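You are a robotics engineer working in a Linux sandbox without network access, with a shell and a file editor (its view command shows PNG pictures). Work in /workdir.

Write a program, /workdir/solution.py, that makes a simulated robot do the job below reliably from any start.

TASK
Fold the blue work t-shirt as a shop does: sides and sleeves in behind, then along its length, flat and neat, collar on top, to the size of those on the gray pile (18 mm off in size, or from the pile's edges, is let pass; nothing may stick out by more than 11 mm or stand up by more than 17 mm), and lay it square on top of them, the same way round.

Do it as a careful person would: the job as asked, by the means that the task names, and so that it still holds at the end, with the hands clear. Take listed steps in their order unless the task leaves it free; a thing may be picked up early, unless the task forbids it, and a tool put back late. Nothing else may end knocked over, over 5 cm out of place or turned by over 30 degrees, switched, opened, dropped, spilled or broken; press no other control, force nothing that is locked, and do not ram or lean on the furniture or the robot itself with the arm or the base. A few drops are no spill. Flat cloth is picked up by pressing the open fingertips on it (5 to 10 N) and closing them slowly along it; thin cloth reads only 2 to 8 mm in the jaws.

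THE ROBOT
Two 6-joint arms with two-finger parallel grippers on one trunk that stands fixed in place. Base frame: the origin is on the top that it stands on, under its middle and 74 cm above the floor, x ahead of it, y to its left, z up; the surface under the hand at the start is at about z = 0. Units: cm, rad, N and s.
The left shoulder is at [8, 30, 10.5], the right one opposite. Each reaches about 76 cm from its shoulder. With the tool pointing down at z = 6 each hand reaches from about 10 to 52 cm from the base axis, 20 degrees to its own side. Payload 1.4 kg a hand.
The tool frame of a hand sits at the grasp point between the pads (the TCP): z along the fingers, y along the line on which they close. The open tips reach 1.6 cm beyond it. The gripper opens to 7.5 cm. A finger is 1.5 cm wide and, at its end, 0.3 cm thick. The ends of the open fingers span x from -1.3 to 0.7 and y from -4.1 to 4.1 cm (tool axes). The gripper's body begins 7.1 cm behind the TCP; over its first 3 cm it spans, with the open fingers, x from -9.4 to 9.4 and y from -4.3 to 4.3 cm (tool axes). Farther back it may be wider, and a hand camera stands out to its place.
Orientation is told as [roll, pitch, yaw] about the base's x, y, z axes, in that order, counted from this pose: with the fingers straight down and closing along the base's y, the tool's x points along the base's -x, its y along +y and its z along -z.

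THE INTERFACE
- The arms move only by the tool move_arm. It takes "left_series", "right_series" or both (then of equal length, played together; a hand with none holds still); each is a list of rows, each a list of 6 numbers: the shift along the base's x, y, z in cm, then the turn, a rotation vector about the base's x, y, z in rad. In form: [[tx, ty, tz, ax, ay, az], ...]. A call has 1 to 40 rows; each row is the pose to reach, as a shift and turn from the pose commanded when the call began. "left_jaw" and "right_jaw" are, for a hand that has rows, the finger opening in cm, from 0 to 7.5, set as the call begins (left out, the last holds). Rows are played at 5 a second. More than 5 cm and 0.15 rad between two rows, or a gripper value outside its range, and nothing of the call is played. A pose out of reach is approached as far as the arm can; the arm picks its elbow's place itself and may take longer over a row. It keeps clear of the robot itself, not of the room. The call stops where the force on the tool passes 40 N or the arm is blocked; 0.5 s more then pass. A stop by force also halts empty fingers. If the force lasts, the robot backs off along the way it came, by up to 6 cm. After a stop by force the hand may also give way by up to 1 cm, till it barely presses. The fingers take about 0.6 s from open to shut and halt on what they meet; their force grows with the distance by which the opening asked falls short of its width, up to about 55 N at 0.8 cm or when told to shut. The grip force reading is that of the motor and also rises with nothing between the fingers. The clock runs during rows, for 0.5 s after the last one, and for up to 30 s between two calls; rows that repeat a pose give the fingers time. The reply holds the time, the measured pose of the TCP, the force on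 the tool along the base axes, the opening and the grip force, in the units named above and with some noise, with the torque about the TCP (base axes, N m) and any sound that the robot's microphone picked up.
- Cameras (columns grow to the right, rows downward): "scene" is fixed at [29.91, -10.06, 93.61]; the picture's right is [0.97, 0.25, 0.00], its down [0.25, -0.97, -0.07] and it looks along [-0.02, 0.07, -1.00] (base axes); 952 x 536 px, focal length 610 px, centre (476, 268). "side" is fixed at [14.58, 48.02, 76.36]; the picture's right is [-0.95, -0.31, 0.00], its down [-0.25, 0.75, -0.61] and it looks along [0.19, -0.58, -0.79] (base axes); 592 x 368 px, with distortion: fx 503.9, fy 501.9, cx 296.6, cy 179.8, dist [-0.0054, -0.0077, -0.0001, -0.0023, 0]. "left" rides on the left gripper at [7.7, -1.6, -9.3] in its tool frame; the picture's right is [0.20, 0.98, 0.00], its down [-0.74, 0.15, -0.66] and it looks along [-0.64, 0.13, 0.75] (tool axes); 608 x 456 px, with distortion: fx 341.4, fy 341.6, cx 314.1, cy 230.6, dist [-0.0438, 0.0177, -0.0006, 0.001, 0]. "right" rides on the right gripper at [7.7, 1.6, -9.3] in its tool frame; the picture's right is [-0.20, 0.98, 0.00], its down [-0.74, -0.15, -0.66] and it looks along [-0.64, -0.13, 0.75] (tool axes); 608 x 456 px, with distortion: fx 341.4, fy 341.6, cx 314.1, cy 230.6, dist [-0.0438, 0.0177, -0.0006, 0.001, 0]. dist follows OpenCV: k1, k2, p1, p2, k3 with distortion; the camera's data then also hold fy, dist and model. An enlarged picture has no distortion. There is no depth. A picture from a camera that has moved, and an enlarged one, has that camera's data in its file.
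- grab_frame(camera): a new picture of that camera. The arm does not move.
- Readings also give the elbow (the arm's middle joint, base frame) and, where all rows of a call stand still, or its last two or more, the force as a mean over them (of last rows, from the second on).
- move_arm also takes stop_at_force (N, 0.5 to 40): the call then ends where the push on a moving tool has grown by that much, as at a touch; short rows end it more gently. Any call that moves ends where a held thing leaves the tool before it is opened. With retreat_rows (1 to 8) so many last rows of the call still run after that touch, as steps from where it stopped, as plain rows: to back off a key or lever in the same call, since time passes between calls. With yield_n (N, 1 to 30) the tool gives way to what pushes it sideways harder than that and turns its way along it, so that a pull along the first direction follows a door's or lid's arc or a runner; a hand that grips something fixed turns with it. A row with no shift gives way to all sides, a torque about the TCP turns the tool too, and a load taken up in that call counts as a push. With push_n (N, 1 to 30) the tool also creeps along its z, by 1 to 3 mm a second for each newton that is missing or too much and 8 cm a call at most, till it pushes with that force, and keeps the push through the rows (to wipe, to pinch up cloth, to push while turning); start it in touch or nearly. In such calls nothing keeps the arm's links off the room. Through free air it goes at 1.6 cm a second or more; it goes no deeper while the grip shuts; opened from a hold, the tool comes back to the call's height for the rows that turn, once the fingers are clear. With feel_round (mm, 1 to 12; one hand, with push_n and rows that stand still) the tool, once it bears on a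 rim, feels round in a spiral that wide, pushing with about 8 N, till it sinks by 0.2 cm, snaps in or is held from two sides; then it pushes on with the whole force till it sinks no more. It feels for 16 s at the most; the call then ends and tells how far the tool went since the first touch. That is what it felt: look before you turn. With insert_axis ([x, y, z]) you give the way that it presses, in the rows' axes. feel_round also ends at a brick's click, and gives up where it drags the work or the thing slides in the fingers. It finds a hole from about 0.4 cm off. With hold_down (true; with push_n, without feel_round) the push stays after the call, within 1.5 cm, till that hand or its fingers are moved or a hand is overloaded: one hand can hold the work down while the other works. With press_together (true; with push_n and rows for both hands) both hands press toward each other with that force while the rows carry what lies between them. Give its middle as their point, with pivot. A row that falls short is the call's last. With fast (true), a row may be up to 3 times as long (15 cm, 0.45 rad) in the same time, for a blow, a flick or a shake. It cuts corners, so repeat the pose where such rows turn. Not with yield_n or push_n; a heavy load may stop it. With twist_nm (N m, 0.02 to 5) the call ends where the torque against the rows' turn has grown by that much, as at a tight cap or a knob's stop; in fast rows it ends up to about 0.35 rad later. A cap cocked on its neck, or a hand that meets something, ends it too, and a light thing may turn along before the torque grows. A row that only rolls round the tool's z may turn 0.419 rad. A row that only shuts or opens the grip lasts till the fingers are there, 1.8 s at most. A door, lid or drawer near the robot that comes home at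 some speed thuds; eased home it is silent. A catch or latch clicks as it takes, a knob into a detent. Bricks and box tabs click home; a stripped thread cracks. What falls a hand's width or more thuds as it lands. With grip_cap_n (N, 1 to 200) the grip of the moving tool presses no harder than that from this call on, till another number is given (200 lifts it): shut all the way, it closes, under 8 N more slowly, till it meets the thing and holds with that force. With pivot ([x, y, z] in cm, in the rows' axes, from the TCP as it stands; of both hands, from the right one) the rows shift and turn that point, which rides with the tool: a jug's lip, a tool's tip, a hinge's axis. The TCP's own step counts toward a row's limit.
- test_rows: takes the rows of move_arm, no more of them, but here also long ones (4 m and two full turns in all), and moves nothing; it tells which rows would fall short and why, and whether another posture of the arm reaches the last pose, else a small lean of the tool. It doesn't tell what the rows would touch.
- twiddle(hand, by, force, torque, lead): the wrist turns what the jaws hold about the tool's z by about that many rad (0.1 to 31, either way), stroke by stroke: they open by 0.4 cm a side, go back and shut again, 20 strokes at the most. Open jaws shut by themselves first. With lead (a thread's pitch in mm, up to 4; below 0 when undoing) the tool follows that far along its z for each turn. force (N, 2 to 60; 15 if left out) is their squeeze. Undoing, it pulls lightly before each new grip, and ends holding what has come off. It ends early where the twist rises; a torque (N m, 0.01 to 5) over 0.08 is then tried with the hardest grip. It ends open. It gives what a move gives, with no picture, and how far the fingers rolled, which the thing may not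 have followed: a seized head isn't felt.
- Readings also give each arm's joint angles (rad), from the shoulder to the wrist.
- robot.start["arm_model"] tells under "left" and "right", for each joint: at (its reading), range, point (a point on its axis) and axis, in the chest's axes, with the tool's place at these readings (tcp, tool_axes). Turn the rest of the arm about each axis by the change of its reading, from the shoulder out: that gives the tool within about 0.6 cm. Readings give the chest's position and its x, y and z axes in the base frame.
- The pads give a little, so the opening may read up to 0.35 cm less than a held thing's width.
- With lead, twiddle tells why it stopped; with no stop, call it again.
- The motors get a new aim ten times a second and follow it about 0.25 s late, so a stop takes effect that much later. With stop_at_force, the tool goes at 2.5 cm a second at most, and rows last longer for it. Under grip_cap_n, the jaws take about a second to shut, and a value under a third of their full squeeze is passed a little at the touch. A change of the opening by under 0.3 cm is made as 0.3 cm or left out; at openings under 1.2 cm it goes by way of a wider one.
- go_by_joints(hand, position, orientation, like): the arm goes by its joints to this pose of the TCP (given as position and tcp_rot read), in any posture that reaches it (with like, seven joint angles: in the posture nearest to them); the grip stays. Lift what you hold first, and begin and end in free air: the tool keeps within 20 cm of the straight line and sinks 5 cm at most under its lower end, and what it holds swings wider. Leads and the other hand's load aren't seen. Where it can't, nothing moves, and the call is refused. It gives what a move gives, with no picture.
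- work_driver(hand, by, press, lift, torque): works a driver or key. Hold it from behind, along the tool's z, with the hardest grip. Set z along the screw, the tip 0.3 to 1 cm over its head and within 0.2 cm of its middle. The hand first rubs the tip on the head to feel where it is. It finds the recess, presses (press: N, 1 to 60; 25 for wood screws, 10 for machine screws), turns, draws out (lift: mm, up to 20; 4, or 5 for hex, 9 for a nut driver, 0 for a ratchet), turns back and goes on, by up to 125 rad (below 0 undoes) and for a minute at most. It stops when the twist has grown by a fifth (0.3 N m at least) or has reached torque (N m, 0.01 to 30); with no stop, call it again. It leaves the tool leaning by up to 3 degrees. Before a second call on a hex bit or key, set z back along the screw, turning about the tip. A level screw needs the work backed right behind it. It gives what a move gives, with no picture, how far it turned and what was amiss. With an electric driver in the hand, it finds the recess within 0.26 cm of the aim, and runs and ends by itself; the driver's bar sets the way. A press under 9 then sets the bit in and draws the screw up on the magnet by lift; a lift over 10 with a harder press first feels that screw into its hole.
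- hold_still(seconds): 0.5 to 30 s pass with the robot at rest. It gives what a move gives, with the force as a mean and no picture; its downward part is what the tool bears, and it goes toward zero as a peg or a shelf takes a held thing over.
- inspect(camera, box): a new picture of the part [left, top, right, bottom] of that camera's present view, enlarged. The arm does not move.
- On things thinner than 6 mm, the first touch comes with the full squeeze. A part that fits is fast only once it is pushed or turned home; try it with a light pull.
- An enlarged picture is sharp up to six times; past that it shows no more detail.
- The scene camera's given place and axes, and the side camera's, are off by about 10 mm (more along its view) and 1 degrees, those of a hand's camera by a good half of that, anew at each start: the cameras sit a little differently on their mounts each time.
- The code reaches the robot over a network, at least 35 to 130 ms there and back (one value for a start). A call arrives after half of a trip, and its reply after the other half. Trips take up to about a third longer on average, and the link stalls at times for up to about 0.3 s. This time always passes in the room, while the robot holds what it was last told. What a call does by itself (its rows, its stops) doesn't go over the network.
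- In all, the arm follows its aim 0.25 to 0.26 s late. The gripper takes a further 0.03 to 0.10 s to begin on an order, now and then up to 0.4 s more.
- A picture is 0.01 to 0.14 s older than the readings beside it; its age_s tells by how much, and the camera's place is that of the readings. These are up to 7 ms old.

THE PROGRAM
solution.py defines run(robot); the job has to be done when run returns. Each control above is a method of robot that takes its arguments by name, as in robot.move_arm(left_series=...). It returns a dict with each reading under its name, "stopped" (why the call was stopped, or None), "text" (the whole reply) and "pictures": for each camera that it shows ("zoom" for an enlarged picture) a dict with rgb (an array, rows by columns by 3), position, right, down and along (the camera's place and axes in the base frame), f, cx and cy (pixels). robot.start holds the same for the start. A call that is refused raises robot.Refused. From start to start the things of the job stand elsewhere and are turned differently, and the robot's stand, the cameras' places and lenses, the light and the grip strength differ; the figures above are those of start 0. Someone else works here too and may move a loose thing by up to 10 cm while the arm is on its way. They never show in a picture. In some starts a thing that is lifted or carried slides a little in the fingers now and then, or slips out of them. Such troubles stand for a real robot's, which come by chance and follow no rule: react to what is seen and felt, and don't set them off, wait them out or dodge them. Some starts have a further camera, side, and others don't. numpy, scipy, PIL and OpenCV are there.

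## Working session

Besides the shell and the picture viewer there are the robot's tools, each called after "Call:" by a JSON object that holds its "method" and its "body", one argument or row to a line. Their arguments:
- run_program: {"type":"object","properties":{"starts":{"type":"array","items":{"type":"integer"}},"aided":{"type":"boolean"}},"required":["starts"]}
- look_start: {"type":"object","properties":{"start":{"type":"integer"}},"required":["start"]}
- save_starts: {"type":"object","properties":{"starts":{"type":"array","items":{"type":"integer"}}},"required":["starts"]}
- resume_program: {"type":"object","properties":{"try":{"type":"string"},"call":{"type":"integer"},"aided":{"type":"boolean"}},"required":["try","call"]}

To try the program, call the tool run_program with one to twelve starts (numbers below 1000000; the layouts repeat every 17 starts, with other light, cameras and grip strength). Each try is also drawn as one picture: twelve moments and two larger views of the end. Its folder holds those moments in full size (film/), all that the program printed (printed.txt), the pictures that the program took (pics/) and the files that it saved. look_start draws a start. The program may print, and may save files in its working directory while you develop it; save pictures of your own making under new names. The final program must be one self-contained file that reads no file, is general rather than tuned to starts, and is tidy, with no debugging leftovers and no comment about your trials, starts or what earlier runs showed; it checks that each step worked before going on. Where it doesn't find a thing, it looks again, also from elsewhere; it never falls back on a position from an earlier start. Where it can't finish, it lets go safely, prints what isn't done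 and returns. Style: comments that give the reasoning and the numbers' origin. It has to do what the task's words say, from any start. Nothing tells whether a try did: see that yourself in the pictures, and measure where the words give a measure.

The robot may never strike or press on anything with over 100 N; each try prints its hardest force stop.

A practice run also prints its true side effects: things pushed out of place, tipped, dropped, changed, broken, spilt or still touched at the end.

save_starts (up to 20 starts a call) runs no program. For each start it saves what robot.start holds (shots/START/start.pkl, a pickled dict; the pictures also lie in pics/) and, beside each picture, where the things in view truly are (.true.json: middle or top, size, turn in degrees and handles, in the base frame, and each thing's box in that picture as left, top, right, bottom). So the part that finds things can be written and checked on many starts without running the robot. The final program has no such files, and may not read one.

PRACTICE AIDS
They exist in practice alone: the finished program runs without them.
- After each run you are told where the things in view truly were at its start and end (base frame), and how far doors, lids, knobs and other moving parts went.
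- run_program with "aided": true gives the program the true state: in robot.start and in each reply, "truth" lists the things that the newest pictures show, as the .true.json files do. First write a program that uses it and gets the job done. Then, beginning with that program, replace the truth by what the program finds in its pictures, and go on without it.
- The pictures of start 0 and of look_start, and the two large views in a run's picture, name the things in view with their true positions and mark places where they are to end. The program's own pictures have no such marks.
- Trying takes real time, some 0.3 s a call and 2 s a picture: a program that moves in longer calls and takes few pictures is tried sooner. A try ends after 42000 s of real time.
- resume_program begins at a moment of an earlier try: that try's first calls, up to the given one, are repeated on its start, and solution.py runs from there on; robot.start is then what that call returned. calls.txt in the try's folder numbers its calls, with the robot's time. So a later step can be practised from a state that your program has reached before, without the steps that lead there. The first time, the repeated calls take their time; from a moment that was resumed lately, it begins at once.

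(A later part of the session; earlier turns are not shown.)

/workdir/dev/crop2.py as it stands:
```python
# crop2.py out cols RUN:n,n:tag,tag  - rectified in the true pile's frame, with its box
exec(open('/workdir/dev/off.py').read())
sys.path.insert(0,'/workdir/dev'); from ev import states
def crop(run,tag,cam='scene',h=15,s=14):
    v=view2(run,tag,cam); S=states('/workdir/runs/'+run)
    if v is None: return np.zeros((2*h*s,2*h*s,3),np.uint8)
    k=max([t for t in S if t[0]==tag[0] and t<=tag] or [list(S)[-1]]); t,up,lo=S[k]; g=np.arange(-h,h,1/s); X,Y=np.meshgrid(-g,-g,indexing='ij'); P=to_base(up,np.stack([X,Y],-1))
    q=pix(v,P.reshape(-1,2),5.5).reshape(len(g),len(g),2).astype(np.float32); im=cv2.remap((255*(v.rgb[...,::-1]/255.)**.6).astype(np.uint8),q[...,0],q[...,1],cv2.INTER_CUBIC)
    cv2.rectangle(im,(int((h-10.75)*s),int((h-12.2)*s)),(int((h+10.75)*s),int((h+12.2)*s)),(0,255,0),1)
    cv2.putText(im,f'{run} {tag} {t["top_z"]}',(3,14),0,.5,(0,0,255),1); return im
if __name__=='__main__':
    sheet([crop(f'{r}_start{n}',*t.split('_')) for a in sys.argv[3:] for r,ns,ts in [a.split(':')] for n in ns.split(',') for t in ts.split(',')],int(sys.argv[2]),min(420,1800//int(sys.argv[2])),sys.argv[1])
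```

View /tmp/m.png

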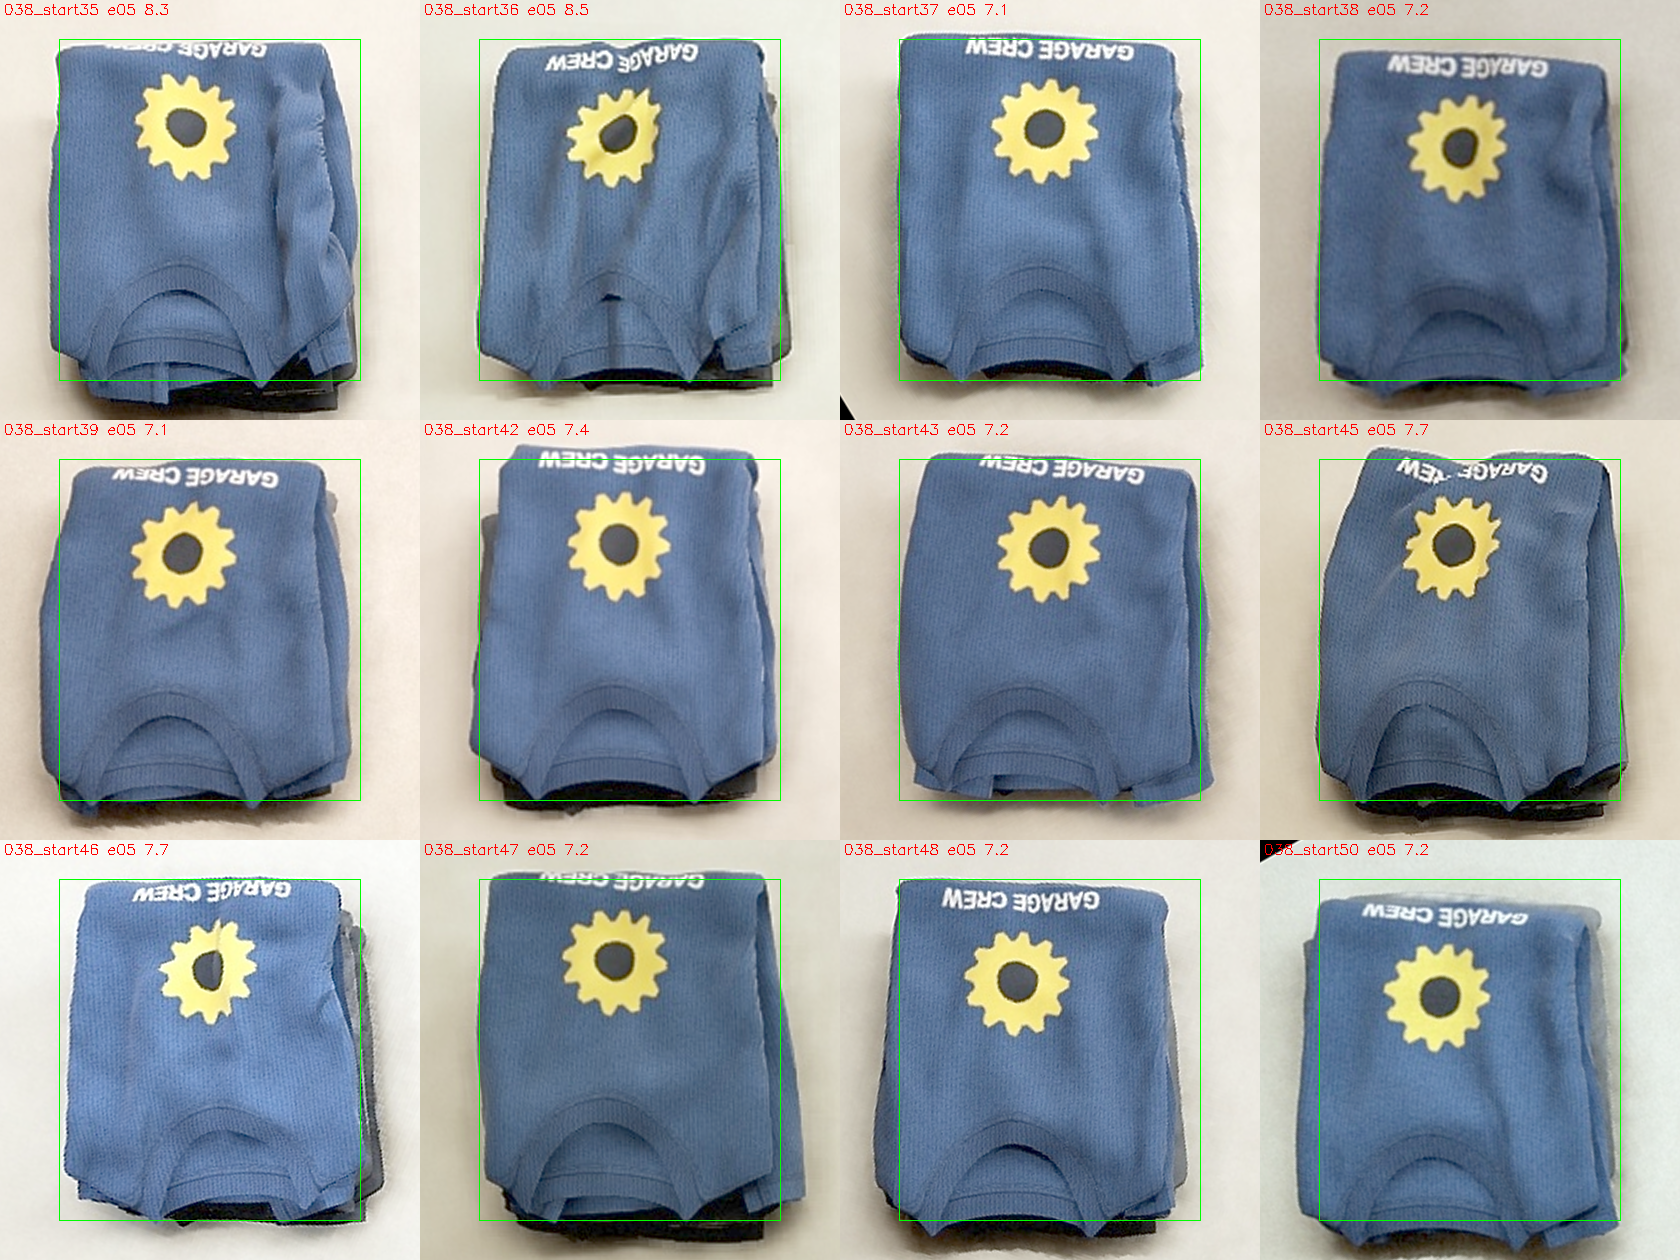

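```bash
cd /workdir; grep -nE "^pile|PILE|LAYON|^cal|BESIDE|^OFF" runs/038_start50/log.txt | head -30; sed -n 140,264p src/3_vision.py; timeout 300 python3 dev/crop2.py /tmp/m.png 6 038:35,36,46,45:h01,e01,e02,e03,e04,e05
```

```text
6:  PILE s01 [42.9, 43.2, 3.1] 26.0
7:  PILE s01 [42.2, 42.4, 1.0] 23.0
16:cal 0.9504716981132075 [-0.78 -1.87 -0.89 -3.25  3.29  0.36] [-0.06 -0.    0.12  0.02]
123:pile [43.24 43.86 26.54]
128:BESIDE [39.5  13.75 -3.  ] strip [ 38.92 -17.25   9.43]
138:  PILE q02 [43.9, 32.9, 1.0] 2.0
139:  PILE q02 [45.3, 30.2, 3.1] -6.0
140:pile [45.42 31.25 -3.52]
151:pile [ 43.77  15.29 -12.51]
168:pile [40.35 14.54 -0.31]
173:  PILE g01 [38.8, 15.0, 1.0] 5.0
174:  PILE g01 [40.4, 12.8, 3.1] -3.0
192:LAYON [40.35 14.54 -0.31]
197:  PILE h01 [40.8, 12.8, 3.1] -2.0
198:  PILE h01 [39.2, 14.8, 1.0] 6.0
200:OFF h01 [0.95 0.29 0.  ]
208:  PILE h02 [42.1, 12.7, 3.1] 0.0
209:  PILE h02 [40.4, 14.6, 1.0] 8.0
211:OFF h02 [-0.07 -0.35  0.03]
234:  PILE e02 [40.4, 15.0, 1.0] 6.0
296:  PILE e03 [40.4, 15.3, 1.0] 5.0
297:  PILE e03 [42.0, 13.0, 3.1] -3.0
327:  PILE e04 [42.0, 13.1, 3.1] -3.0
418:  PILE f01 [44.9, 26.8, 1.0] -27.0
419:  PILE f01 [45.7, 25.8, 3.1] -37.0
430:  PILE f02 [45.6, 44.5, 3.1] 36.0
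431:  PILE f02 [44.7, 43.3, 1.0] 37.0
                around = self.sample(self.blue, middle + 5 * unit(np.arange(0, 6.3, 0.3)), z)
                yield np.array(middle), np.nansum(around) > 5


def in_work_area(points):
    """On the table before the robot; there are blue and yellow things elsewhere in the room."""
    return (points[:, 0] > 0) & (points[:, 0] < 72) & (abs(points[:, 1]) < 68)


def blue_outline(view, z):
    points = view.on_level(view.blue_edge(), z)[0]
    return points[in_work_area(points)]


def match(polygon, points, guess, widths=(4, 4, 2, 2, 1, 0.7, 0.7), spread=(20, 20, 1)):
    """The pose near guess that lays the polygon on the points, and the share that then fits."""
    own = to_own(guess, points)
    change, left = robust_fit(lambda x: outside(polygon, to_own(x, own)), spread, widths)
    return shifted(guess, change[:2]) + [0, 0, change[2]], np.mean(abs(left) < 1.5 * widths[-1])


def find_spread_shirt(view, polygon=SHIRT, enough=0.65):
    """The shirt's pose, tried from twelve headings, or None."""
    points = blue_outline(view, SHIRT_Z)
    if len(points) < 60:
        return None
    middle = (points.min(0) + points.max(0)) / 2
    tries = [match(polygon, points[::5], np.r_[middle - [23, polygon[:, 1].mean()] @ axes(a), a],
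                   (8, 8, 4, 4, 2, 2, 1)) for a in rad(np.arange(-150, 181, 30))]
    pose, share = match(polygon, points, max(tries, key=lambda t: t[1])[0])
    return np.r_[pose[:2], wrap(pose[2])] if share > enough else None


def calibrate(views, shirt):
    """Fit the shirt's pose, the cameras' mounts and the hands' slack to the shirt's known outline.

    The fingertips, which the hands' cameras see and the readings place, tie it all to the base.
    The spreads are the errors that the robot's description gives.  Returns pose, mounts (left,
    right, scene), slack and the share of the outline that fits.
    """
    edges = [view.blue_edge()[::2] for view in views]
    edges = [e[in_work_area(view.on_level(e, SHIRT_Z)[0])] for view, e in zip(views, edges)]
    tips = [(view, sight) for view in views if view.hand is not None for sight in view.fingertips()]

    def split(x):
        return shirt + x[:3], x[3:21].reshape(3, 6), x[21:].reshape(2, 5)

    def residuals(x):
        pose, mounts, slack = split(x)
        points, scales = zip(*[v.correct(mounts, slack).on_level(e, SHIRT_Z) for v, e in zip(views, edges)])
        found = [outside(SHIRT, to_own(pose, np.vstack(points))) * np.concatenate(scales)]
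        for view, sight in tips:
            tip = view.tip + view.tool @ [0.4, 0, 0]    # the tips' corner on the camera's side
            found.append(np.repeat(view.lens @ (view.sights_to([tip[:2]], tip[2])[0] - sight), 6))
        return np.concatenate(found)

    spread = ([3, 3, 0.04] + ([0.4] * 3 + [0.008] * 3) * 2 + [1, 1, 2] + [0.015] * 3
              + ([0.05] * 3 + [0.3] * 2) * 2)
    x, left = robust_fit(residuals, spread, (40, 40, 20, 15, 8, 8, 4, 4, 3, 3))
    return *split(x), np.mean(abs(left) < 4)


def pile_edges(view, upper, reach):
    """Where the pile's rim shows against the table, looked for within reach of where it is expected.

    Returns rows of: the rim's point and normal in the upper shirt's axes, and the point seen.
    Each shirt is taken as its outline at two heights.
    """
    sides = np.roll(FOLDED, -1, 0) - FOLDED
    counts = np.ceil(np.linalg.norm(sides, axis=1) / 0.7).astype(int)
    rim = np.vstack([p + np.outer((np.arange(n) + 0.5) / n, s) for p, s, n in zip(FOLDED, sides, counts)])
    normals = np.repeat(unit(heading(sides) - np.pi / 2), counts, 0)
    lower = shifted(upper, LOWER_SHIRT[:2]) + [0, 0, LOWER_SHIRT[2]]
    levels = [(upper, 3.6), (upper, 2.7), (lower, 1.5), (lower, 0.5)]
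    steps, found = np.arange(-reach, reach, 0.08), [np.zeros((0, 6))]
    for pose, z in levels:
        sights = view.sights_to(to_base(pose, rim), z)
        outermost = view.clear(sights)
        for other, other_z in levels:
            outermost &= outside(FOLDED, to_own(other, view.on_level(sights, other_z)[0])) > -0.01
        if outermost.any():
            points, out = rim[outermost], normals[outermost]
            across = to_base(pose, points[:, None] + out[:, None] * steps[:, None])
            light = view.sample(view.light, across, z)
            rise = np.nan_to_num(light[:, 4:] - light[:, :-4]) / np.nan_to_num(light, nan=1).max(1, keepdims=True)
            rows, best = np.arange(len(points)), rise.argmax(1) + 2
            near = abs(steps - steps[best, None]) < 0.6
            gray = np.where(near, view.sample(view.blue, across, z), 0).sum(1) < 1
            seen = np.c_[to_own(upper, to_base(pose, points)), out @ axes(pose[2] - upper[2]), across[rows, best]]
            found.append(seen[gray & (rise.max(1) > 0.12)])
    return np.vstack(found)


def fit_pile(view, guess, spread, reaches):
    """The upper gray shirt's pose, and how many cm of rim bear it out."""
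    def residuals(x):
        return ((to_own(guess + x, seen[:, 4:]) - seen[:, :2]) * seen[:, 2:4]).sum(1)

    pose = guess
    for reach in reaches:
        seen = pile_edges(view, pose, reach)
        change, left = robust_fit(residuals, spread, np.maximum(reach * np.array([0.6, 0.4, 0.25, 0.25]), 0.7))
        pose = guess + change
    return pose, 0.7 * np.sum(abs(left) < 0.45)


def best_pile(view, guesses, enough):
    """The pile's pose that most rim bears out, starting from the guesses; None if not enough does."""
    tries = sorted((fit_pile(view, guess, (1.5, 1.5, 0.2), (3, 1.5)) for guess in guesses), key=lambda t: t[1])
    tries = [fit_pile(view, pose, (3, 3, 0.3), (2, 1.5, 1)) for pose, _ in tries[-4:]]
    pose, support = max(tries, key=lambda t: t[1], default=(None, 0))
    return pose if support > enough else None


def find_pile(view):
    """The pile's pose, from the print that is not on blue and the rim round it, or None."""
    return best_pile(view, [np.r_[gear - PILE_GEAR @ axes(a), a] for gear, on_blue in view.gears(PILE_Z)
                            if not on_blue for a in rad(np.arange(-160, 181, 20))], 30)


def pile_near(view, rough):
    """The pile's pose within about 3 cm of a rough one, or None; a side and a corner are enough."""
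    return best_pile(view, rough + [[0, 0, 0], [2, 0, 0], [-2, 0, 0], [0, 2, 0], [0, -2, 0]], 15)
```

View /tmp/m.png

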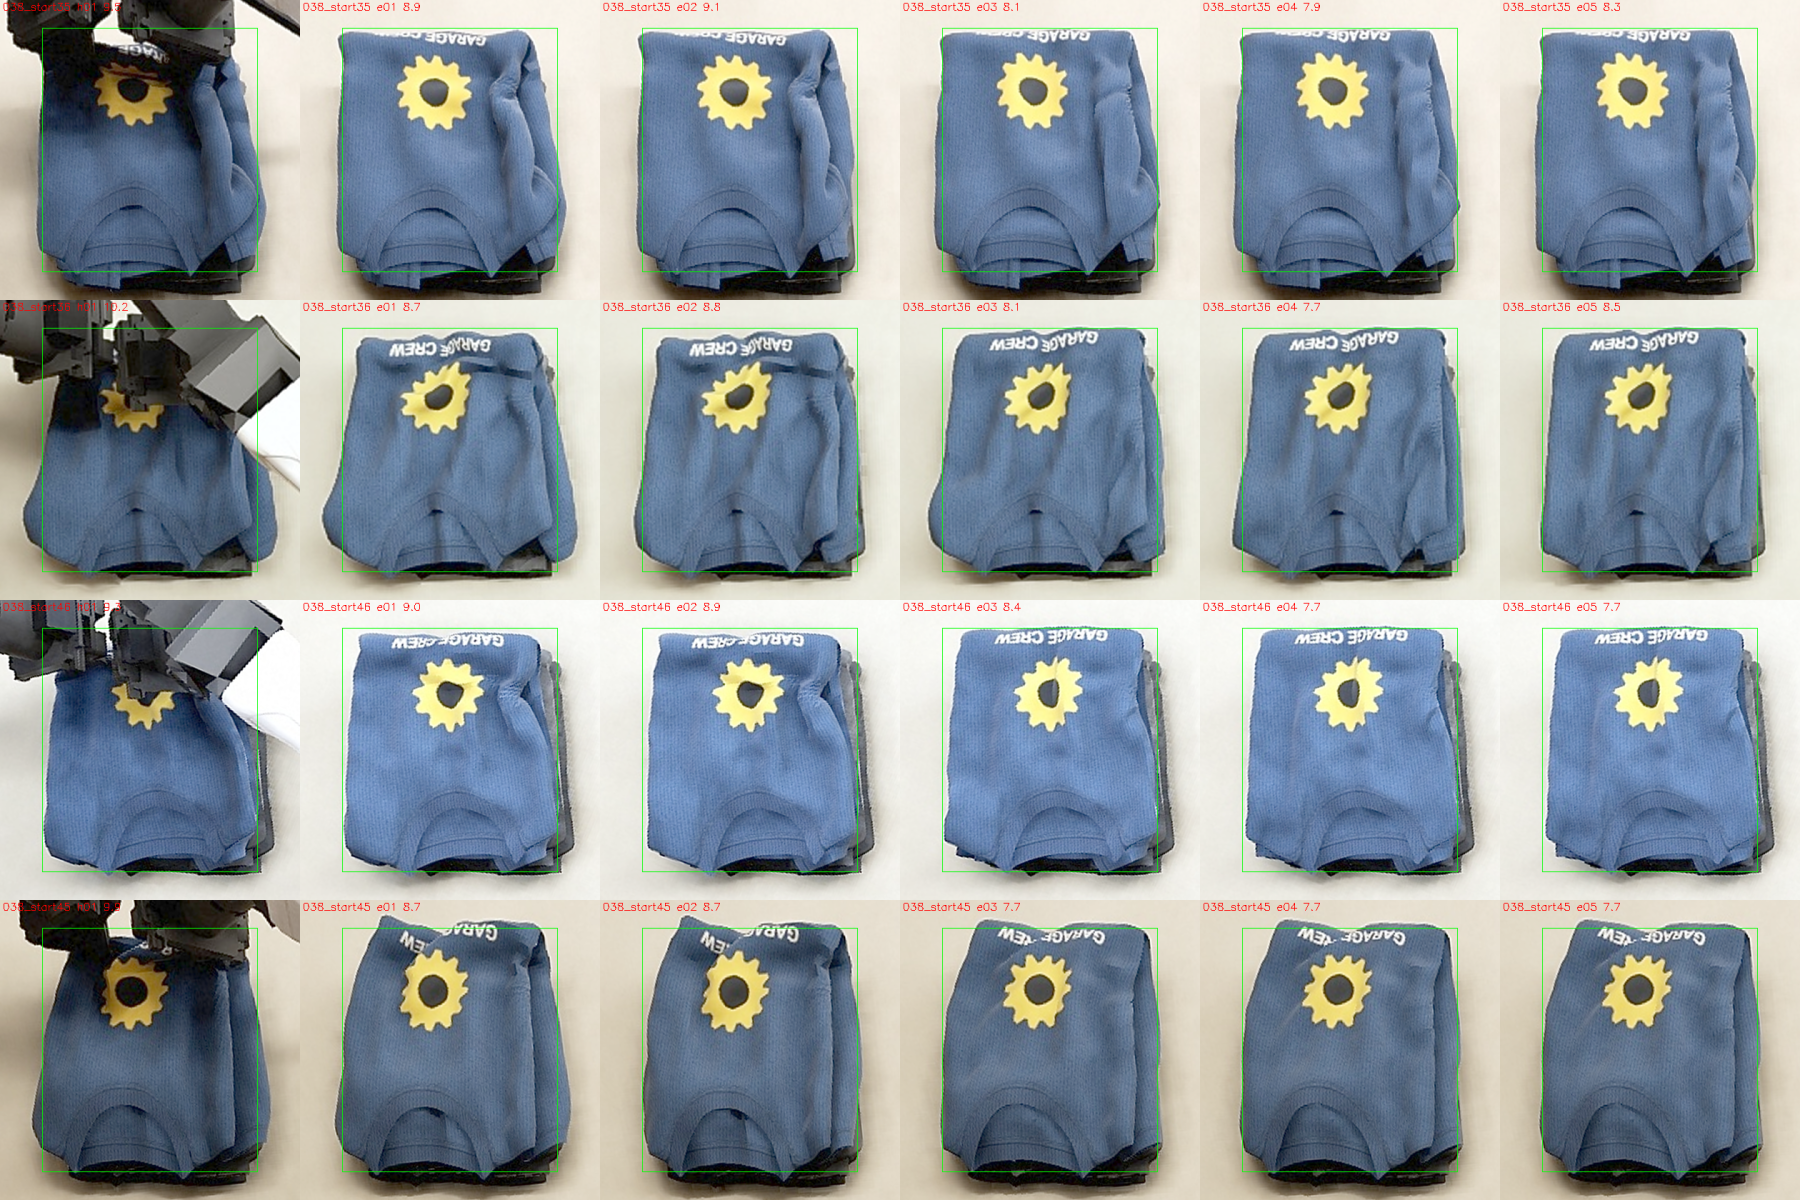

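```bash
cd /workdir; ls dev; for f in dev/mk0*.py; do echo "## $f"; grep -v "^import\|^if __name\|^    mk" $f | cut -c1-260 | head -14; done 2>/dev/null | head -170; cat dev/drag.py
```

```text
base0.py
base1.py
base2.py
base3.py
base4.py
c2.py
c6.py
c7.py
crop.py
crop2.py
debug.py
drag.py
e1.py
e2.py
e3.py
e4.py
e5.py
e6.py
e7.py
elbow.py
ev.py
fake.py
fake2.py
fake3.py
fx.py
inhand.py
kin.py
mid.py
mk.py
mk028.py
mk029.py
mk030.py
mk031.py
mk032.py
mk033.py
mk034.py
mk035.py
mk036.py
mk037.py
mk038.py
mk2.py
mk_run.py
mont.py
off.py
own.py
p1.py
p2.py
pinchlog.py
pk.py
pnp.py
pnp2.py
reg.py
rel.py
shape.py
side.py
stops.py
strip.py
top.py
top2.py
tops.py
tr.py
tr2.py
tr3.py
vis0.py
wid.py
wid2.py
## dev/mk028.py
def up(h=28,b=-13): return [[0,.5,0,0,14],[-2,6,0,0,14],[-6,13,0,0,14],[b+3,19,0,-7,22],[b,25,0,-15,22],[b-.4,h,0,-15,22]]
def down(d=0,z=0,e=0,t=-25):
    return [[-17+d,28.3+z,0,-15,22],[-14+d,27.7+z,0,-15,22],[-8.3+d,24.1+z,0,-15,22],[-.3+d,15.6+z/2,0,-20,14],[5.7+d/2,9.1,0,t,14],[7.7,7.1+e,.2,t,14],[9.7,6.3+e,.3,t,14]]
A=[(9.5,4,0,6),(9.5,-4,0,6),(9.5,0,0,6),(7.5,4,0,6),(7.5,-4,0,6)]
B=[(8,4,0,6),(8,-4,0,6),(10.5,4,0,6),(10.5,-4,0,6),(10.5,0,0,6)]
C=[(9.5,2,0,6),(9.5,-2,0,6),(9.5,5,0,6),(9.5,-5,0,6),(6,0,0,6)]
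D=dict(half=(8.8,9.15,9.4),S=(36.2,-13.4,3),ph=-3,px=(35,38),inset=2.2,at=0.4,up=up(),down=down(),bias=(0,0),v2=2.6,pats=A)
H1=(8.8,8.7,8.9); H2=(9.2,8.7,8.9)
VAR={0:dict(split=-8),1:dict(pats=B),2:dict(pats=C,px=(35,40)),3:dict(half=H1),4:dict(half=H1,pats=B,down=down(-1.5)),5:dict(half=H1,pats=C,split=-8),
     6:dict(down=down(-1.5),pats=B),8:dict(half=H2,px=(35,40)),10:dict(half=H2,pats=B,down=down(1)),14:dict(half=H2,pats=C,down=down(0,1.5),up=up(29.5)),15:dict(down=down(1),px=(35,36)),16:dict(half=H1,down=down(-1.5),pats=C)}
## dev/mk029.py
def up(a=0): return [[0,.5,0,0,14],[-2,6,a/2,0,16],[-6,13,a,5,20],[-10,19,a,12,24],[-13,25,a,20,26],[-13.4,27.5,a,20,26]]
def down(d=0,a=0):
    z=.55*d
    return [[-16+d*.6,27.7+z/2,a,20,26],[-13.5+d,27+z,a,18,26],[-8.3+d,24.1+z/2,a,12,22],[-.3+d,15.6,a,5,18],[5.7+d/2,9.1,a,0,16],[7.7,7.1,max(a,.2),0,16],[9.7,6.3,max(a,.3),0,16]]
def pats(f): return [(10,4,0,6),(10,-4,0,6)]+[(x,y,0,f) for x,y in ((-1,4),(-1,-4),(-5,4),(-5,-4),(3,0))]
ONE=[(90,(36.2,-12.5,18),[[16.5,-5.5],[-14,5.5]],[-90,-60],[20,0])]
TWO=[(90,(36,-11,27),[[17,-5.5],[-14,5.5]],[-90,-60],[20,0]),(30,(37,-13.4,4),[[-10,5],[20,-4]],[-100,0],[35,20])]
D=dict(half=(8.8,8.7,8.9),turn=TWO,sf=6,open=6,ph=-3,px=(37,38),inset=2.2,at=1.0,up=up(),down=down(),bias=(0,0),v2=2.6,pats=pats(6))
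g=[1,1,0,1,1,1,0,0,0,1,0]; PB=[np.roll(g,i) for i in range(11)]+[np.zeros(11,int)]
VAR={}
for n,r in zip([0,1,2,3,5,7,8,9,11,12,13,15],PB):
    a=.7*int(r[0]); VAR[n]=dict(up=up(a),turn=ONE if r[1] else TWO,down=down(-4 if r[2] else -1.5,a),inset=3.8 if r[3] else 2.2,v2=1.6 if r[4] else 2.6,half=(9.3,9.1,9.3) if r[5] else (8.7,8.6,8.8),pats=pats(14 if r[6] else 6),open=4.2 if r[7] else 6,code=''.j
## dev/mk030.py
def up(L=0): return [[0,.5,0,0,14],[-2,6,0,0,16+L/3],[-6,13,0,5,20+2*L/3],[-10,19,0,12,24+L],[-13,25,0,20,26+L],[-13.4,27.5,0,20,26+L]]
def down(d=0,L=0):
    z=.55*d
    return [[-16+d*.6,27.7+z/2,0,20,26+L],[-13.5+d,27+z,0,18,26+L],[-8.3+d,24.1+z/2,0,12,22+L],[-.3+d,15.6,0,5,18+L/2],[5.7+d/2,9.1,0,0,16],[7.7,7.1,.2,0,16],[9.7,6.3,.4,0,16]]
def pats(f): return [(10,4,0,8),(10,-4,0,8)]+[(x,y,0,f) for x,y in ((-1,4),(-1,-4))]
ONE=[(90,(36.2,-12.5,18),[[16.5,-5.5],[-14,5.5]],[-90,-60],[20,0])]
TWO=[(90,(36,-11,27),[[17,-5.5],[-14,5.5]],[-90,-60],[20,0]),(30,(37,-13.4,4),[[-10,5],[20,-4]],[-100,0],[35,20])]
D=dict(half=(9.1,9.1,9.3),turn=TWO,sf=6,open=6,ph=-3,px=(37,38),inset=3.8,at=1.0,up=up(),down=down(),bias=(.4,-.1,1.2),v1=2.8,v2=1.6,vs=2.1,pats=pats(10))
g=[1,1,0,1,1,1,0,0,0,1,0]; PB=[np.roll(g,i) for i in range(11)]+[np.zeros(11,int)]
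VAR={}
for n,r in zip([0,1,2,4,6,7,9,10,11,14,15,16],PB):
    L=12*int(r[6]); VAR[n]=dict(v2=.9 if r[0] else 1.6,v1=1.4 if r[1] else 2.8,inset=5 if r[2] else 3.8,down=down(-4 if r[3] else -1.5,L),turn=ONE if r[4] else TWO,half=(9.4 if r[5] else 8.7,9.1,9.3),up=up(L),vs=1.2 if r[7] else 2.1,code=''.join(map(str,r[:8])
## dev/mk031.py
L=31
up=[[0,.5,0,0,L],[-2,6,0,0,L],[-5.5,13,0,5,L],[-9,19,0,10,L],[-11,25,0,16,L],[-11.3,27.5,0,16,L]]
def down(d=-1.5):
    z=.55*d
    return [[-16+d*.6,27.7+z/2,0,20,L],[-13.5+d,27+z,0,18,L],[-8.3+d,24.1+z/2,0,12,L],[-.3+d,15.6,0,5,L],[5.7+d/2,9.1,0,0,L],[7.7,7.1,.2,0,L],[9.7,6.3,.4,0,L]]
pats=[(10,4,0,8),(10,-4,0,8),(-2,4,0,10),(-2,-4,0,10)]
TWO=[(90,(37,-11,28),[[17,-5.5],[-14,5.5]],[-90,-60],[20,0]),(30,(39,-17.5,4),[[-10,5],[20,-4]],[-100,0],[35,20])]
D=dict(half=(9.1,9.1,9.3),turn=TWO,sf=6,open=6,ph=-3,px=(38,39.5),gap=31,grip=4.6,at=1.0,up=up,down=down(),bias=(.6,-.1,1.2),v1=2.8,v2=1.0,vs=2.1,taut=0,pats=pats,sq=('B',2.5,12,10.2,(-10.5,-5.5)))
g=[1,1,0,1,1,1,0,0,0,1,0]; PB=[np.roll(g,i) for i in range(11)]+[np.zeros(11,int)]
VAR={}
for n,r in zip([0,1,2,3,4,5,7,8,10,12,13,14],PB):
    sq=('A',2.5,-10 if r[5] else 0,10.6,(-7,)) if r[4] else ('B',2.5,0 if r[5] else 12,10.2,(-10.5,-5.5))
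    VAR[n]=dict(taut=1.4*int(r[0]),grip=5.2 if r[1] else 4.3,half=(9.3 if r[2] else 8.7,9.1,9.3),open=7.5 if r[3] else 6,sq=sq,code=''.join(map(str,r[:6])))
## dev/mk032.py
D=dict(all='NEAR_ENOUGH=0')
VAR={}
for i,n in enumerate([0,1,2,3,4,5,6,7,8,10,12,13]):
    r=[i%2,i//2%2]
    VAR[n]=dict(do=('' if r[0] else 'LIFT[:,2]=0;LAY[:,2]=[0,0,0,0,0,.2,.4];')+'SIDE_GRIPS[0,1]=%s'%(9.2 if r[1] else 8.7),code=''.join(map(str,r)))
## dev/mk033.py
D=dict(all='put_back=lambda *a: True',finish=['S',(10,),(5,),(-2,),'S'])
VAR={}
g=[1,1,0,1,1,1,0,0,0,1,0]; PB=[np.roll(g,i) for i in range(11)]+[np.zeros(11,int)]
for n,r in zip([0,1,2,3,4,5,7,8,10,12,13,14],PB):
    reach=8.8 if r[1] else 9.6
    nudge=[(14.5,3),(11.2,3),(reach,4.6),(reach,4.6),(13,4.6)] if r[2] else [(14.5,4.5),(11.2,4.5),(reach,4.5),(reach,4.5),(13,4.5)]
    VAR[n]=dict(do=('SIDE_GRIPS[:,1]=[9.7,9.4];' if r[0] else '')+f'NUDGE={nudge};NUDGE_TILT={22 if r[3] else 4}',code=''.join(map(str,r[:4])))
## dev/mk034.py
A=[(10,4,0),(10,-4,0)]; B=[(x,y,-90) for y in (8,-8) for x in (4,0)]; C=[(6,4,-90),(6,-4,-90),(-2,4,-90),(-2,-4,-90)]
D=dict(all='put_back=lambda *a: True')
VAR={}
for i,n in enumerate([0,1,2,3,4,5,7,8,10,12,13,14]):
    m=[('M',6.5,2),('M',6.5,5),[]][i%3]; w=i//3%2
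    VAR[n]=dict(do='SIDE_GRIPS[:,1]=[9.3,9.0]' if w else '',finish=['V',m,'S','V',A,B,C,'V'],code='%d%d%d'%(i%3==0,i%3==1,w))
## dev/mk035.py
A=[(10,4,0),(10,-4,0)]; B=lambda x:[(x,y,-90) for y in (8,-8)]
D=dict(finish=[('S',(-2.5,-6,-9.5),9.4),B(6),A,B(2.5),('S',(-6,-9.5),9.6),B(-1)])
VAR={}
for i,n in enumerate([0,1,2,3,4,5,6,8,10,12,13,14]):
    VAR[n]=dict(do='SIDE_GRIPS[:,1]=%s'%[[9.3,9.0],[9.6,8.6],[9.1,8.6]][i%3],code='%d%d'%(i%3==1,i%3==2))
## dev/mk036.py
## dev/mk037.py
E_=lambda x,y=8:[(x,y,-90),(x,-y,-90)]
FRONT=E_(6)+[(10,4,0),(10,-4,0)]+E_(2.5)
N=lambda above=.1,gain=0,add=0,z=4.5,tilt=4:('N',above,gain,add,z,tilt)
A=[N(),N(0,1),('P',FRONT),N(.25),('P',E_(-4)),N(.25,0,-.3)]
B=[('P',FRONT+E_(-4)),N(),N(.25,1),('P',E_(-5,5)),('P',E_(-7,8)),N(.25,0,-.3)]
C=[N(.1,0,.9,5.2,55),('P',FRONT),N(.1,1,0,5.0,55),('P',E_(-4)),N(.25,0,-.9),('P',E_(-7,8))]
VAR={n:dict(finish=[A,B,C][i%3],code='%d%d'%(i%3==1,i%3==2)) for i,n in enumerate([0,1,2,4,6,7,8,9,10,12,15,13])}
## dev/mk038.py
X=[[(10,0,0)],[(6,4,-90),(6,-4,-90)],[(7,0,-90)],[(-1,4,-90),(-1,-4,-90)]]
import sys,glob,re,numpy as np
sys.path.insert(0,'/workdir/dev'); from ev import states,frame
np.set_printoptions(precision=1,suppress=True,sign=' ',floatmode='fixed')
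for r in sys.argv[1:]:
  for run in sorted(glob.glob(f'/workdir/runs/{r}_start*'),key=lambda r:int(r.split('start')[1])):
    S=states(run); g=[t for t in S if t[0]=='g']
    if not g or 'e01' not in S: continue
    p=S[g[-1]][1]; out=[]
    for t in [t for t in S if t[0]=='h']+['e01']:
        q=S[t][1]; d=np.r_[(q[:2]-p[:2])@frame(p[2]).T,np.degrees(q[2]-p[2])]; out.append(d)
    t=S[g[-1]][0]; low=min(c[2] for c in t['own_corners'][:2]),t['neck'][2]
    if abs(out[-1][:2]).max()>.25: print(run.split('/')[-1].ljust(12),*out,'low',low)
    else: print(run.split('/')[-1][4:].replace('start',''),low,end='; ')
  print()
```

```bash
cd /workdir; for n in 35 36 45 46 37 50; do echo == $n; grep -A2 -E "^\[[0-9]+\] [gh] " runs/038_start$n/log.txt | grep -vE "^--|TRUTH|PILE" | awk '/^\[/{printf "\n%s %s ", $1,$3; next} {sub(/^ +/,""); printf "| %s ", $0}' | grep -E "press|set_jaws|carry" | cut -c1-260 | sed -n '2,7p'; done
```

```text
== 35
[77] go<press<pinch | left [ 38.46 -13.52   0.28] [-80.   1.  38.] err [ 0.51 -0.54  1.75] F [1.3, 0.0, 5.1] w 7.49 | right [ 39.62 -21.47   0.56] [100.  -1.  32.] err [ 0.13 -0.02  1.21] F [2.0, -2.5, 7.6] w 7.49 
[78] go<set_jaws<pinch | left [ 38.6  -13.92   0.33] [-80.   1.  39.] err [ 0.65 -0.93  1.81] F [0.6, -0.8, 4.0] w 0.63 | right [ 39.83 -21.06   0.58] [100.  -1.  33.] err [0.34 0.39 1.23] F [-2.4, -0.1, 4.8] w 0.59 
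[79] carry<lift_strip<g | left [ 26.94 -14.58  27.22] [-81.  12.  44.] err [ 0.15  0.24 -0.28] F [-0.5, 2.8, -2.4] w 0.63 | right [ 28.07 -23.47  27.15] [ 94. -27.  20.] err [-0.34  0.2  -0.35] F [-0.3, -1.6, -0.9] w 0.63 
[82] carry<follow<g | left [49.27 16.95  6.5 ] [-92.  -0.  32.] err [-0.3  -0.25  0.2 ] F [-4.7, 0.1, -1.7] w 0.63 | right [48.65  8.29  6.56] [88. -5. 35.] err [-0.65  0.49  0.26] F [-5.2, -2.3, -1.8] w 0.59 
[85] go<set_jaws<let_go | left [49.27 16.94  6.51] [-92.  -0.  32.] err [-0.3  -0.26  0.21] F [-1.3, -0.8, -0.9] w 4.03 | right [48.92  8.23  6.44] [88. -5. 35.] err [-0.39  0.43  0.14] F [1.5, 1.4, 0.5] w 4.03 
== 36
[77] go<press<pinch | right [ 39.52 -21.16   0.6 ] [101.  -0.  32.] err [ 0.13 -0.06  1.21] F [2.4, -1.4, 7.8] w 7.49 
[78] go<set_jaws<pinch | left [ 38.19 -13.65   1.7 ] [-79.   1.  39.] err [ 0.53 -0.98  1.94] F [0.2, 0.9, 3.9] w 0.68 | right [ 39.44 -20.83   0.62] [101.  -0.  33.] err [0.05 0.27 1.23] F [-0.6, -0.1, 5.8] w 0.61 
[79] carry<lift_strip<g | left [ 26.61 -14.71  27.05] [-81.  14.  43.] err [ 0.06  0.04 -0.45] F [-1.1, 1.8, -4.3] w 0.65 | right [ 28.25 -23.53  27.07] [ 94. -29.  22.] err [-0.11  0.03 -0.43] F [0.5, -1.7, -2.9] w 0.61 
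[82] carry<follow<g | left [49.89 18.64  6.51] [-89.  -0.  31.] err [-0.34 -0.13  0.21] F [0.1, 1.5, 1.5] w 0.65 | right [49.98  9.43  6.55] [ 89. -11.  38.] err [-0.45  0.05  0.25] F [-5.6, -3.1, -0.8] w 0.65 
[85] go<set_jaws<let_go | left [50.01 18.7   6.52] [-89.  -0.  31.] err [-0.22 -0.07  0.22] F [-2.2, 0.0, -0.4] w 3.95 | right [50.24  9.47  6.55] [ 88. -12.  38.] err [-0.2   0.09  0.25] F [-0.7, -0.6, -0.4] w 4.03 
== 45
[70] go<press<pinch | left [ 38.14 -13.59   2.85] [-76.   1.  40.] err [ 0.72 -1.24  2.03] F [0.0, 1.0, 2.4] w 7.5 | right [ 39.68 -20.69   0.5 ] [104.  -1.  33.] err [ 0.09 -0.02  1.23] F [2.8, -1.2, 8.3] w 7.5 
[71] go<set_jaws<pinch | left [ 38.2  -13.45   2.78] [-76.   1.  40.] err [ 0.78 -1.11  1.97] F [-3.4, 4.0, 2.9] w 0.64 | right [ 39.61 -20.43   0.47] [104.  -1.  33.] err [0.03 0.23 1.2 ] F [3.3, -1.3, 6.4] w 0.59 
[72] carry<lift_strip<g | left [ 26.34 -15.04  27.52] [-78.  14.  43.] err [-0.1  -0.04  0.02] F [-2.0, 6.0, -5.8] w 0.63 | right [ 28.32 -23.64  26.91] [ 97. -29.  22.] err [-0.38  0.06 -0.59] F [0.6, -0.4, -2.4] w 0.57 
[75] carry<follow<g | left [50.3  18.23  6.55] [-89.  -0.  31.] err [-0.25 -0.18  0.25] F [-4.0, 0.2, -0.7] w 0.63 | right [50.03  9.05  6.48] [ 88. -10.  37.] err [-0.56  0.04  0.18] F [-4.3, -2.2, -1.2] w 0.57 
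[78] go<set_jaws<let_go | left [50.44 18.21  6.45] [-89.  -0.  31.] err [-0.11 -0.2   0.15] F [-2.8, 0.1, 0.5] w 4.03 | right [50.12  9.04  6.46] [ 88. -10.  37.] err [-0.47  0.03  0.16] F [-2.7, -0.9, -1.1] w 3.98 
== 46
[70] go<press<pinch | left [ 38.66 -13.93   1.44] [-81.   1.  38.] err [ 0.57 -0.86  1.91] F [3.0, -2.5, 5.8] w 7.5 | right [ 39.61 -21.56   0.47] [99. -0. 33.] err [ 0.09 -0.01  1.21] F [-1.5, -1.1, 8.0] w 7.5 
[71] go<set_jaws<pinch | left [ 38.76 -14.25   1.47] [-81.   1.  39.] err [ 0.67 -1.18  1.95] F [2.9, -4.1, 4.1] w 0.62 | right [ 39.69 -21.24   0.53] [99. -1. 33.] err [0.18 0.32 1.27] F [-4.6, 0.1, 5.6] w 0.68 
[72] carry<lift_strip<g | left [ 26.88 -14.75  27.28] [-83.  14.  43.] err [-0.03 -0.01 -0.22] F [-0.4, 1.4, -1.0] w 0.62 | right [ 28.22 -23.58  26.9 ] [ 92. -29.  21.] err [-0.18  0.03 -0.6 ] F [-1.0, -1.6, -4.5] w 0.65 
[75] carry<follow<g | left [50.67 17.66  6.65] [-96.  -0.  31.] err [-0.17 -0.12  0.35] F [-4.7, -0.1, -0.2] w 0.6 | right [49.76  8.66  6.53] [83. -8. 36.] err [-0.19  0.24  0.23] F [5.3, 5.1, 1.8] w 0.65 
[78] go<set_jaws<let_go | left [50.73 17.68  6.68] [-95.  -0.  31.] err [-0.12 -0.1   0.38] F [-1.9, 0.7, -0.8] w 4.0 | right [49.96  8.58  6.39] [83. -9. 37.] err [0.02 0.15 0.09] F [0.2, 0.7, 0.7] w 3.95 
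== 37
[66] go<press<pinch | left [ 38.89 -13.61   0.16] [-81.   1.  37.] err [ 0.46 -0.45  1.7 ] F [-0.7, 0.3, 4.1] w 7.5 | right [ 39.87 -21.73   0.45] [98. -0. 33.] err [ 0.15 -0.06  1.2 ] F [2.1, -1.2, 8.9] w 7.5 
[67] go<set_jaws<pinch | left [ 38.88 -13.95   0.19] [-82.   1.  38.] err [ 0.44 -0.79  1.73] F [-1.7, -0.2, 2.3] w 0.62 | right [ 39.82 -21.4    0.46] [98. -0. 34.] err [0.1  0.26 1.21] F [-0.5, -0.1, 5.8] w 0.62 
[68] carry<lift_strip<g | left [ 27.17 -14.71  27.04] [-83.  15.  43.] err [-0.06 -0.06 -0.46] F [-0.7, 1.5, -2.6] w 0.62 | right [ 28.49 -23.55  27.13] [ 94. -26.  22.] err [-0.09 -0.   -0.37] F [-0.9, -1.9, -4.5] w 0.62 
[71] carry<follow<g | left [50.78 18.52  6.5 ] [-93.   1.  32.] err [-0.2 -0.3  0.2] F [-2.6, 0.8, -1.0] w 0.62 | right [49.95  9.93  6.79] [85. -7. 37.] err [-0.41  0.49  0.49] F [-7.5, -3.8, -1.9] w 0.62 
[74] carry<follow<g | left [24.16 20.35 27.48] [-88.  28.  24.] err [-0.26 -0.02 -0.22] F [2.0, 3.4, -1.8] w 0.62 | right [23.68 10.82 26.96] [ 91. -16.  37.] err [-0.15 -0.57 -0.74] F [1.3, 1.8, 2.6] w 0.62 
[75] carry<follow<g | left [50.07 18.88  6.55] [-95.   1.  32.] err [-0.11 -0.29  0.25] F [-6.3, 0.1, -1.6] w 0.62 | right [48.99 10.32  6.43] [84. -6. 36.] err [-0.4   0.52  0.13] F [4.2, 3.1, 2.1] w 0.62 
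== 50
[77] go<press<pinch | left [ 38.2  -13.63   0.79] [-77.   1.  39.] err [ 0.52 -0.9   1.97] F [1.5, -1.2, 5.3] w 7.51 
[78] go<set_jaws<pinch | left [ 38.23 -13.85   0.76] [-78.   1.  40.] err [ 0.56 -1.12  1.95] F [-0.2, -0.1, 3.3] w 0.65 | right [ 39.94 -20.65   1.09] [102.  -2.  33.] err [0.36 0.46 1.33] F [-1.1, -0.4, 5.5] w 0.78 
[79] carry<lift_strip<g | left [ 26.64 -14.85  27.14] [-79.   8.  44.] err [ 0.03  0.19 -0.36] F [-2.3, 5.5, -7.5] w 0.65 | right [ 28.54 -23.69  27.07] [ 94. -23.  19.] err [-0.07  0.12 -0.43] F [1.0, 1.3, 0.7] w 0.75 
[82] carry<follow<g | left [50.02 18.95  6.58] [-89.   0.  32.] err [-0.23 -0.39  0.28] F [-5.1, -0.4, -1.9] w 0.61 | right [49.88 10.79  7.47] [90. -6. 36.] err [-0.56  0.85  1.17] F [-6.9, -3.4, 0.1] w 0.75 
[85] carry<follow<g | left [23.6  18.4  27.39] [-87.  21.  29.] err [-0.05 -0.18 -0.31] F [0.7, 0.7, -2.6] w 0.61 | right [23.76  9.86 27.43] [ 93. -19.  36.] err [-0.09  0.28 -0.27] F [0.4, 1.2, 0.9] w 0.75 
[86] carry<follow<g | left [49.04 18.7   6.52] [-89.   0.  33.] err [-0.27 -0.32  0.22] F [-1.6, -1.1, -1.0] w 0.61 | right [48.8  10.31  7.34] [91. -5. 36.] err [-0.7   0.68  1.04] F [-9.8, -4.5, -1.3] w 0.75 
```

```bash
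cd /workdir; ls runs/038_start45/ runs/038_start45/film | head -120 | tr '\n' ' '; grep -nE "^\[6[4-9]\]|^\[7[0-3]\]" -A3 runs/038_start45/log.txt | grep -v TRUTH | cut -c1-200; grep -nE "letters|BESIDE" runs/038_start45/log.txt; sed -n 60,76p runs/038_start45/calls.txt | cut -c1-200
```

```text
runs/038_start45/: a01_scene.jpg a01_scene.json a02_scene.jpg a02_scene.json a03_scene.jpg a03_scene.json b01_scene.jpg b01_scene.json b02_scene.jpg b02_scene.json b03_scene.jpg b03_scene.json c01_scene.jpg c01_scene.json c02_scene.jpg c02_scene.json c03_scene.jpg c03_scene.json c04_scene.jpg c04_scene.json c05_scene.jpg c05_scene.json calls.txt e01_scene.jpg e01_scene.json e02_scene.jpg e02_scene.json e03_scene.jpg e03_scene.json e04_scene.jpg e04_scene.json e05_scene.jpg e05_scene.json e06_scene.jpg e06_scene.json e07_scene.jpg e07_scene.json e08_scene.jpg e08_scene.json e09_scene.jpg e09_scene.json e09_side.jpg e09_side.json f01_scene.jpg f01_scene.json f02_scene.jpg f02_scene.json film film.png g01_scene.jpg g01_scene.json g02_scene.jpg g02_scene.json g03_scene.jpg g03_scene.json h01_scene.jpg h01_scene.json log.txt pics printed.txt q01_scene.jpg q01_scene.json q02_scene.jpg q02_scene.json q03_scene.jpg q03_scene.json s01_scene.jpg s01_scene.json s02_left.jpg s02_left.json s02_right.jpg s02_right.json s02_scene.jpg s02_scene.json s03_left.jpg s03_left.json s03_right.jpg s03_right.json s03_scene.jpg s03_scene.json solution.py z01_scene.jpg z01_scene.json z01_side.jpg z01_side.json  runs/038_start45/film: 00_0s.png 01_26s.png 02_44s.png 03_80s.png 04_101s.png 05_131s.png 06_162s.png 07_232s.png 08_260s.png 09_304s.png 10_340s.png 11_360s.png 152:[65] g travel<observe<approach n=6 t=125.3 real=1131 
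153-     left [23.83 51.92 13.85] [31. -0. -0.] err [-0.17 -0.08 -0.15] F [0.0, -0.4, -0.8] w 0.0
154-     right [ 29.   -48.09  11.99] [ 9. -1.  0.] err [-0.   -0.09 -0.01] F [1.1, -0.9, 0.7] w 7.5
--
159:[67] g travel<approach<lift_strip n=21 t=130.5 real=1138 
160-     left [ 37.53 -12.39   4.13] [-75.   0.  36.] err [ 0.11 -0.05  0.53] F [1.5, -0.4, 1.5] w 7.5
161-     right [ 39.64 -20.8    4.04] [104.  -1.  33.] err [ 0.05 -0.13  0.44] F [4.0, 0.2, 0.7] w 7.5
163:[69] g go<press<pinch n=3 t=131.9 real=1161 
164-     left [ 38.16 -13.66   2.74] [-76.   1.  40.] err [ 0.74 -1.32  2.94] F [0.1, -0.2, 6.7] w 7.5
165-     right [ 39.67 -20.66   0.51] [104.  -1.  33.] err [0.08 0.   0.71] F [2.3, -1.7, 4.8] w 7.5
166:[70] g go<press<pinch n=1 t=132.7 real=1184 
167-     left [ 38.14 -13.59   2.85] [-76.   1.  40.] err [ 0.72 -1.24  2.03] F [0.0, 1.0, 2.4] w 7.5
168-     right [ 39.68 -20.69   0.5 ] [104.  -1.  33.] err [ 0.09 -0.02  1.23] F [2.8, -1.2, 8.3] w 7.5
169:[71] g go<set_jaws<pinch n=1 t=135.6 real=1281 
170-     left [ 38.2  -13.45   2.78] [-76.   1.  40.] err [ 0.78 -1.11  1.97] F [-3.4, 4.0, 2.9] w 0.64
171-     right [ 39.61 -20.43   0.47] [104.  -1.  33.] err [0.03 0.23 1.2 ] F [3.3, -1.3, 6.4] w 0.59
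172:[72] g carry<lift_strip<g n=11 t=138.6 real=1378 
173-     left [ 26.34 -15.04  27.52] [-78.  14.  43.] err [-0.1  -0.04  0.02] F [-2.0, 6.0, -5.8] w 0.63
174-     right [ 28.32 -23.64  26.91] [ 97. -29.  22.] err [-0.38  0.06 -0.59] F [0.6, -0.4, -2.4] w 0.57
128:BESIDE [39.5  13.75 -3.  ] strip [ 38.62 -17.25   6.14]
158:letters [-0.5   1.4   8.47] [ 38.69 -17.25   6.12]
60 112.0 s grab_frame
61 115.8 s move_arm
62 119.6 s move_arm
63 122.7 s move_arm
64 122.9 s grab_frame
65 125.3 s move_arm
66 125.4 s grab_frame
67 130.5 s move_arm
68 130.6 s grab_frame
69 131.9 s move_arm
70 132.7 s move_arm
71 135.6 s move_arm
72 138.6 s move_arm
73 138.7 s grab_frame
74 146.9 s move_arm
75 154.3 s move_arm
76 154.4 s grab_frame
```

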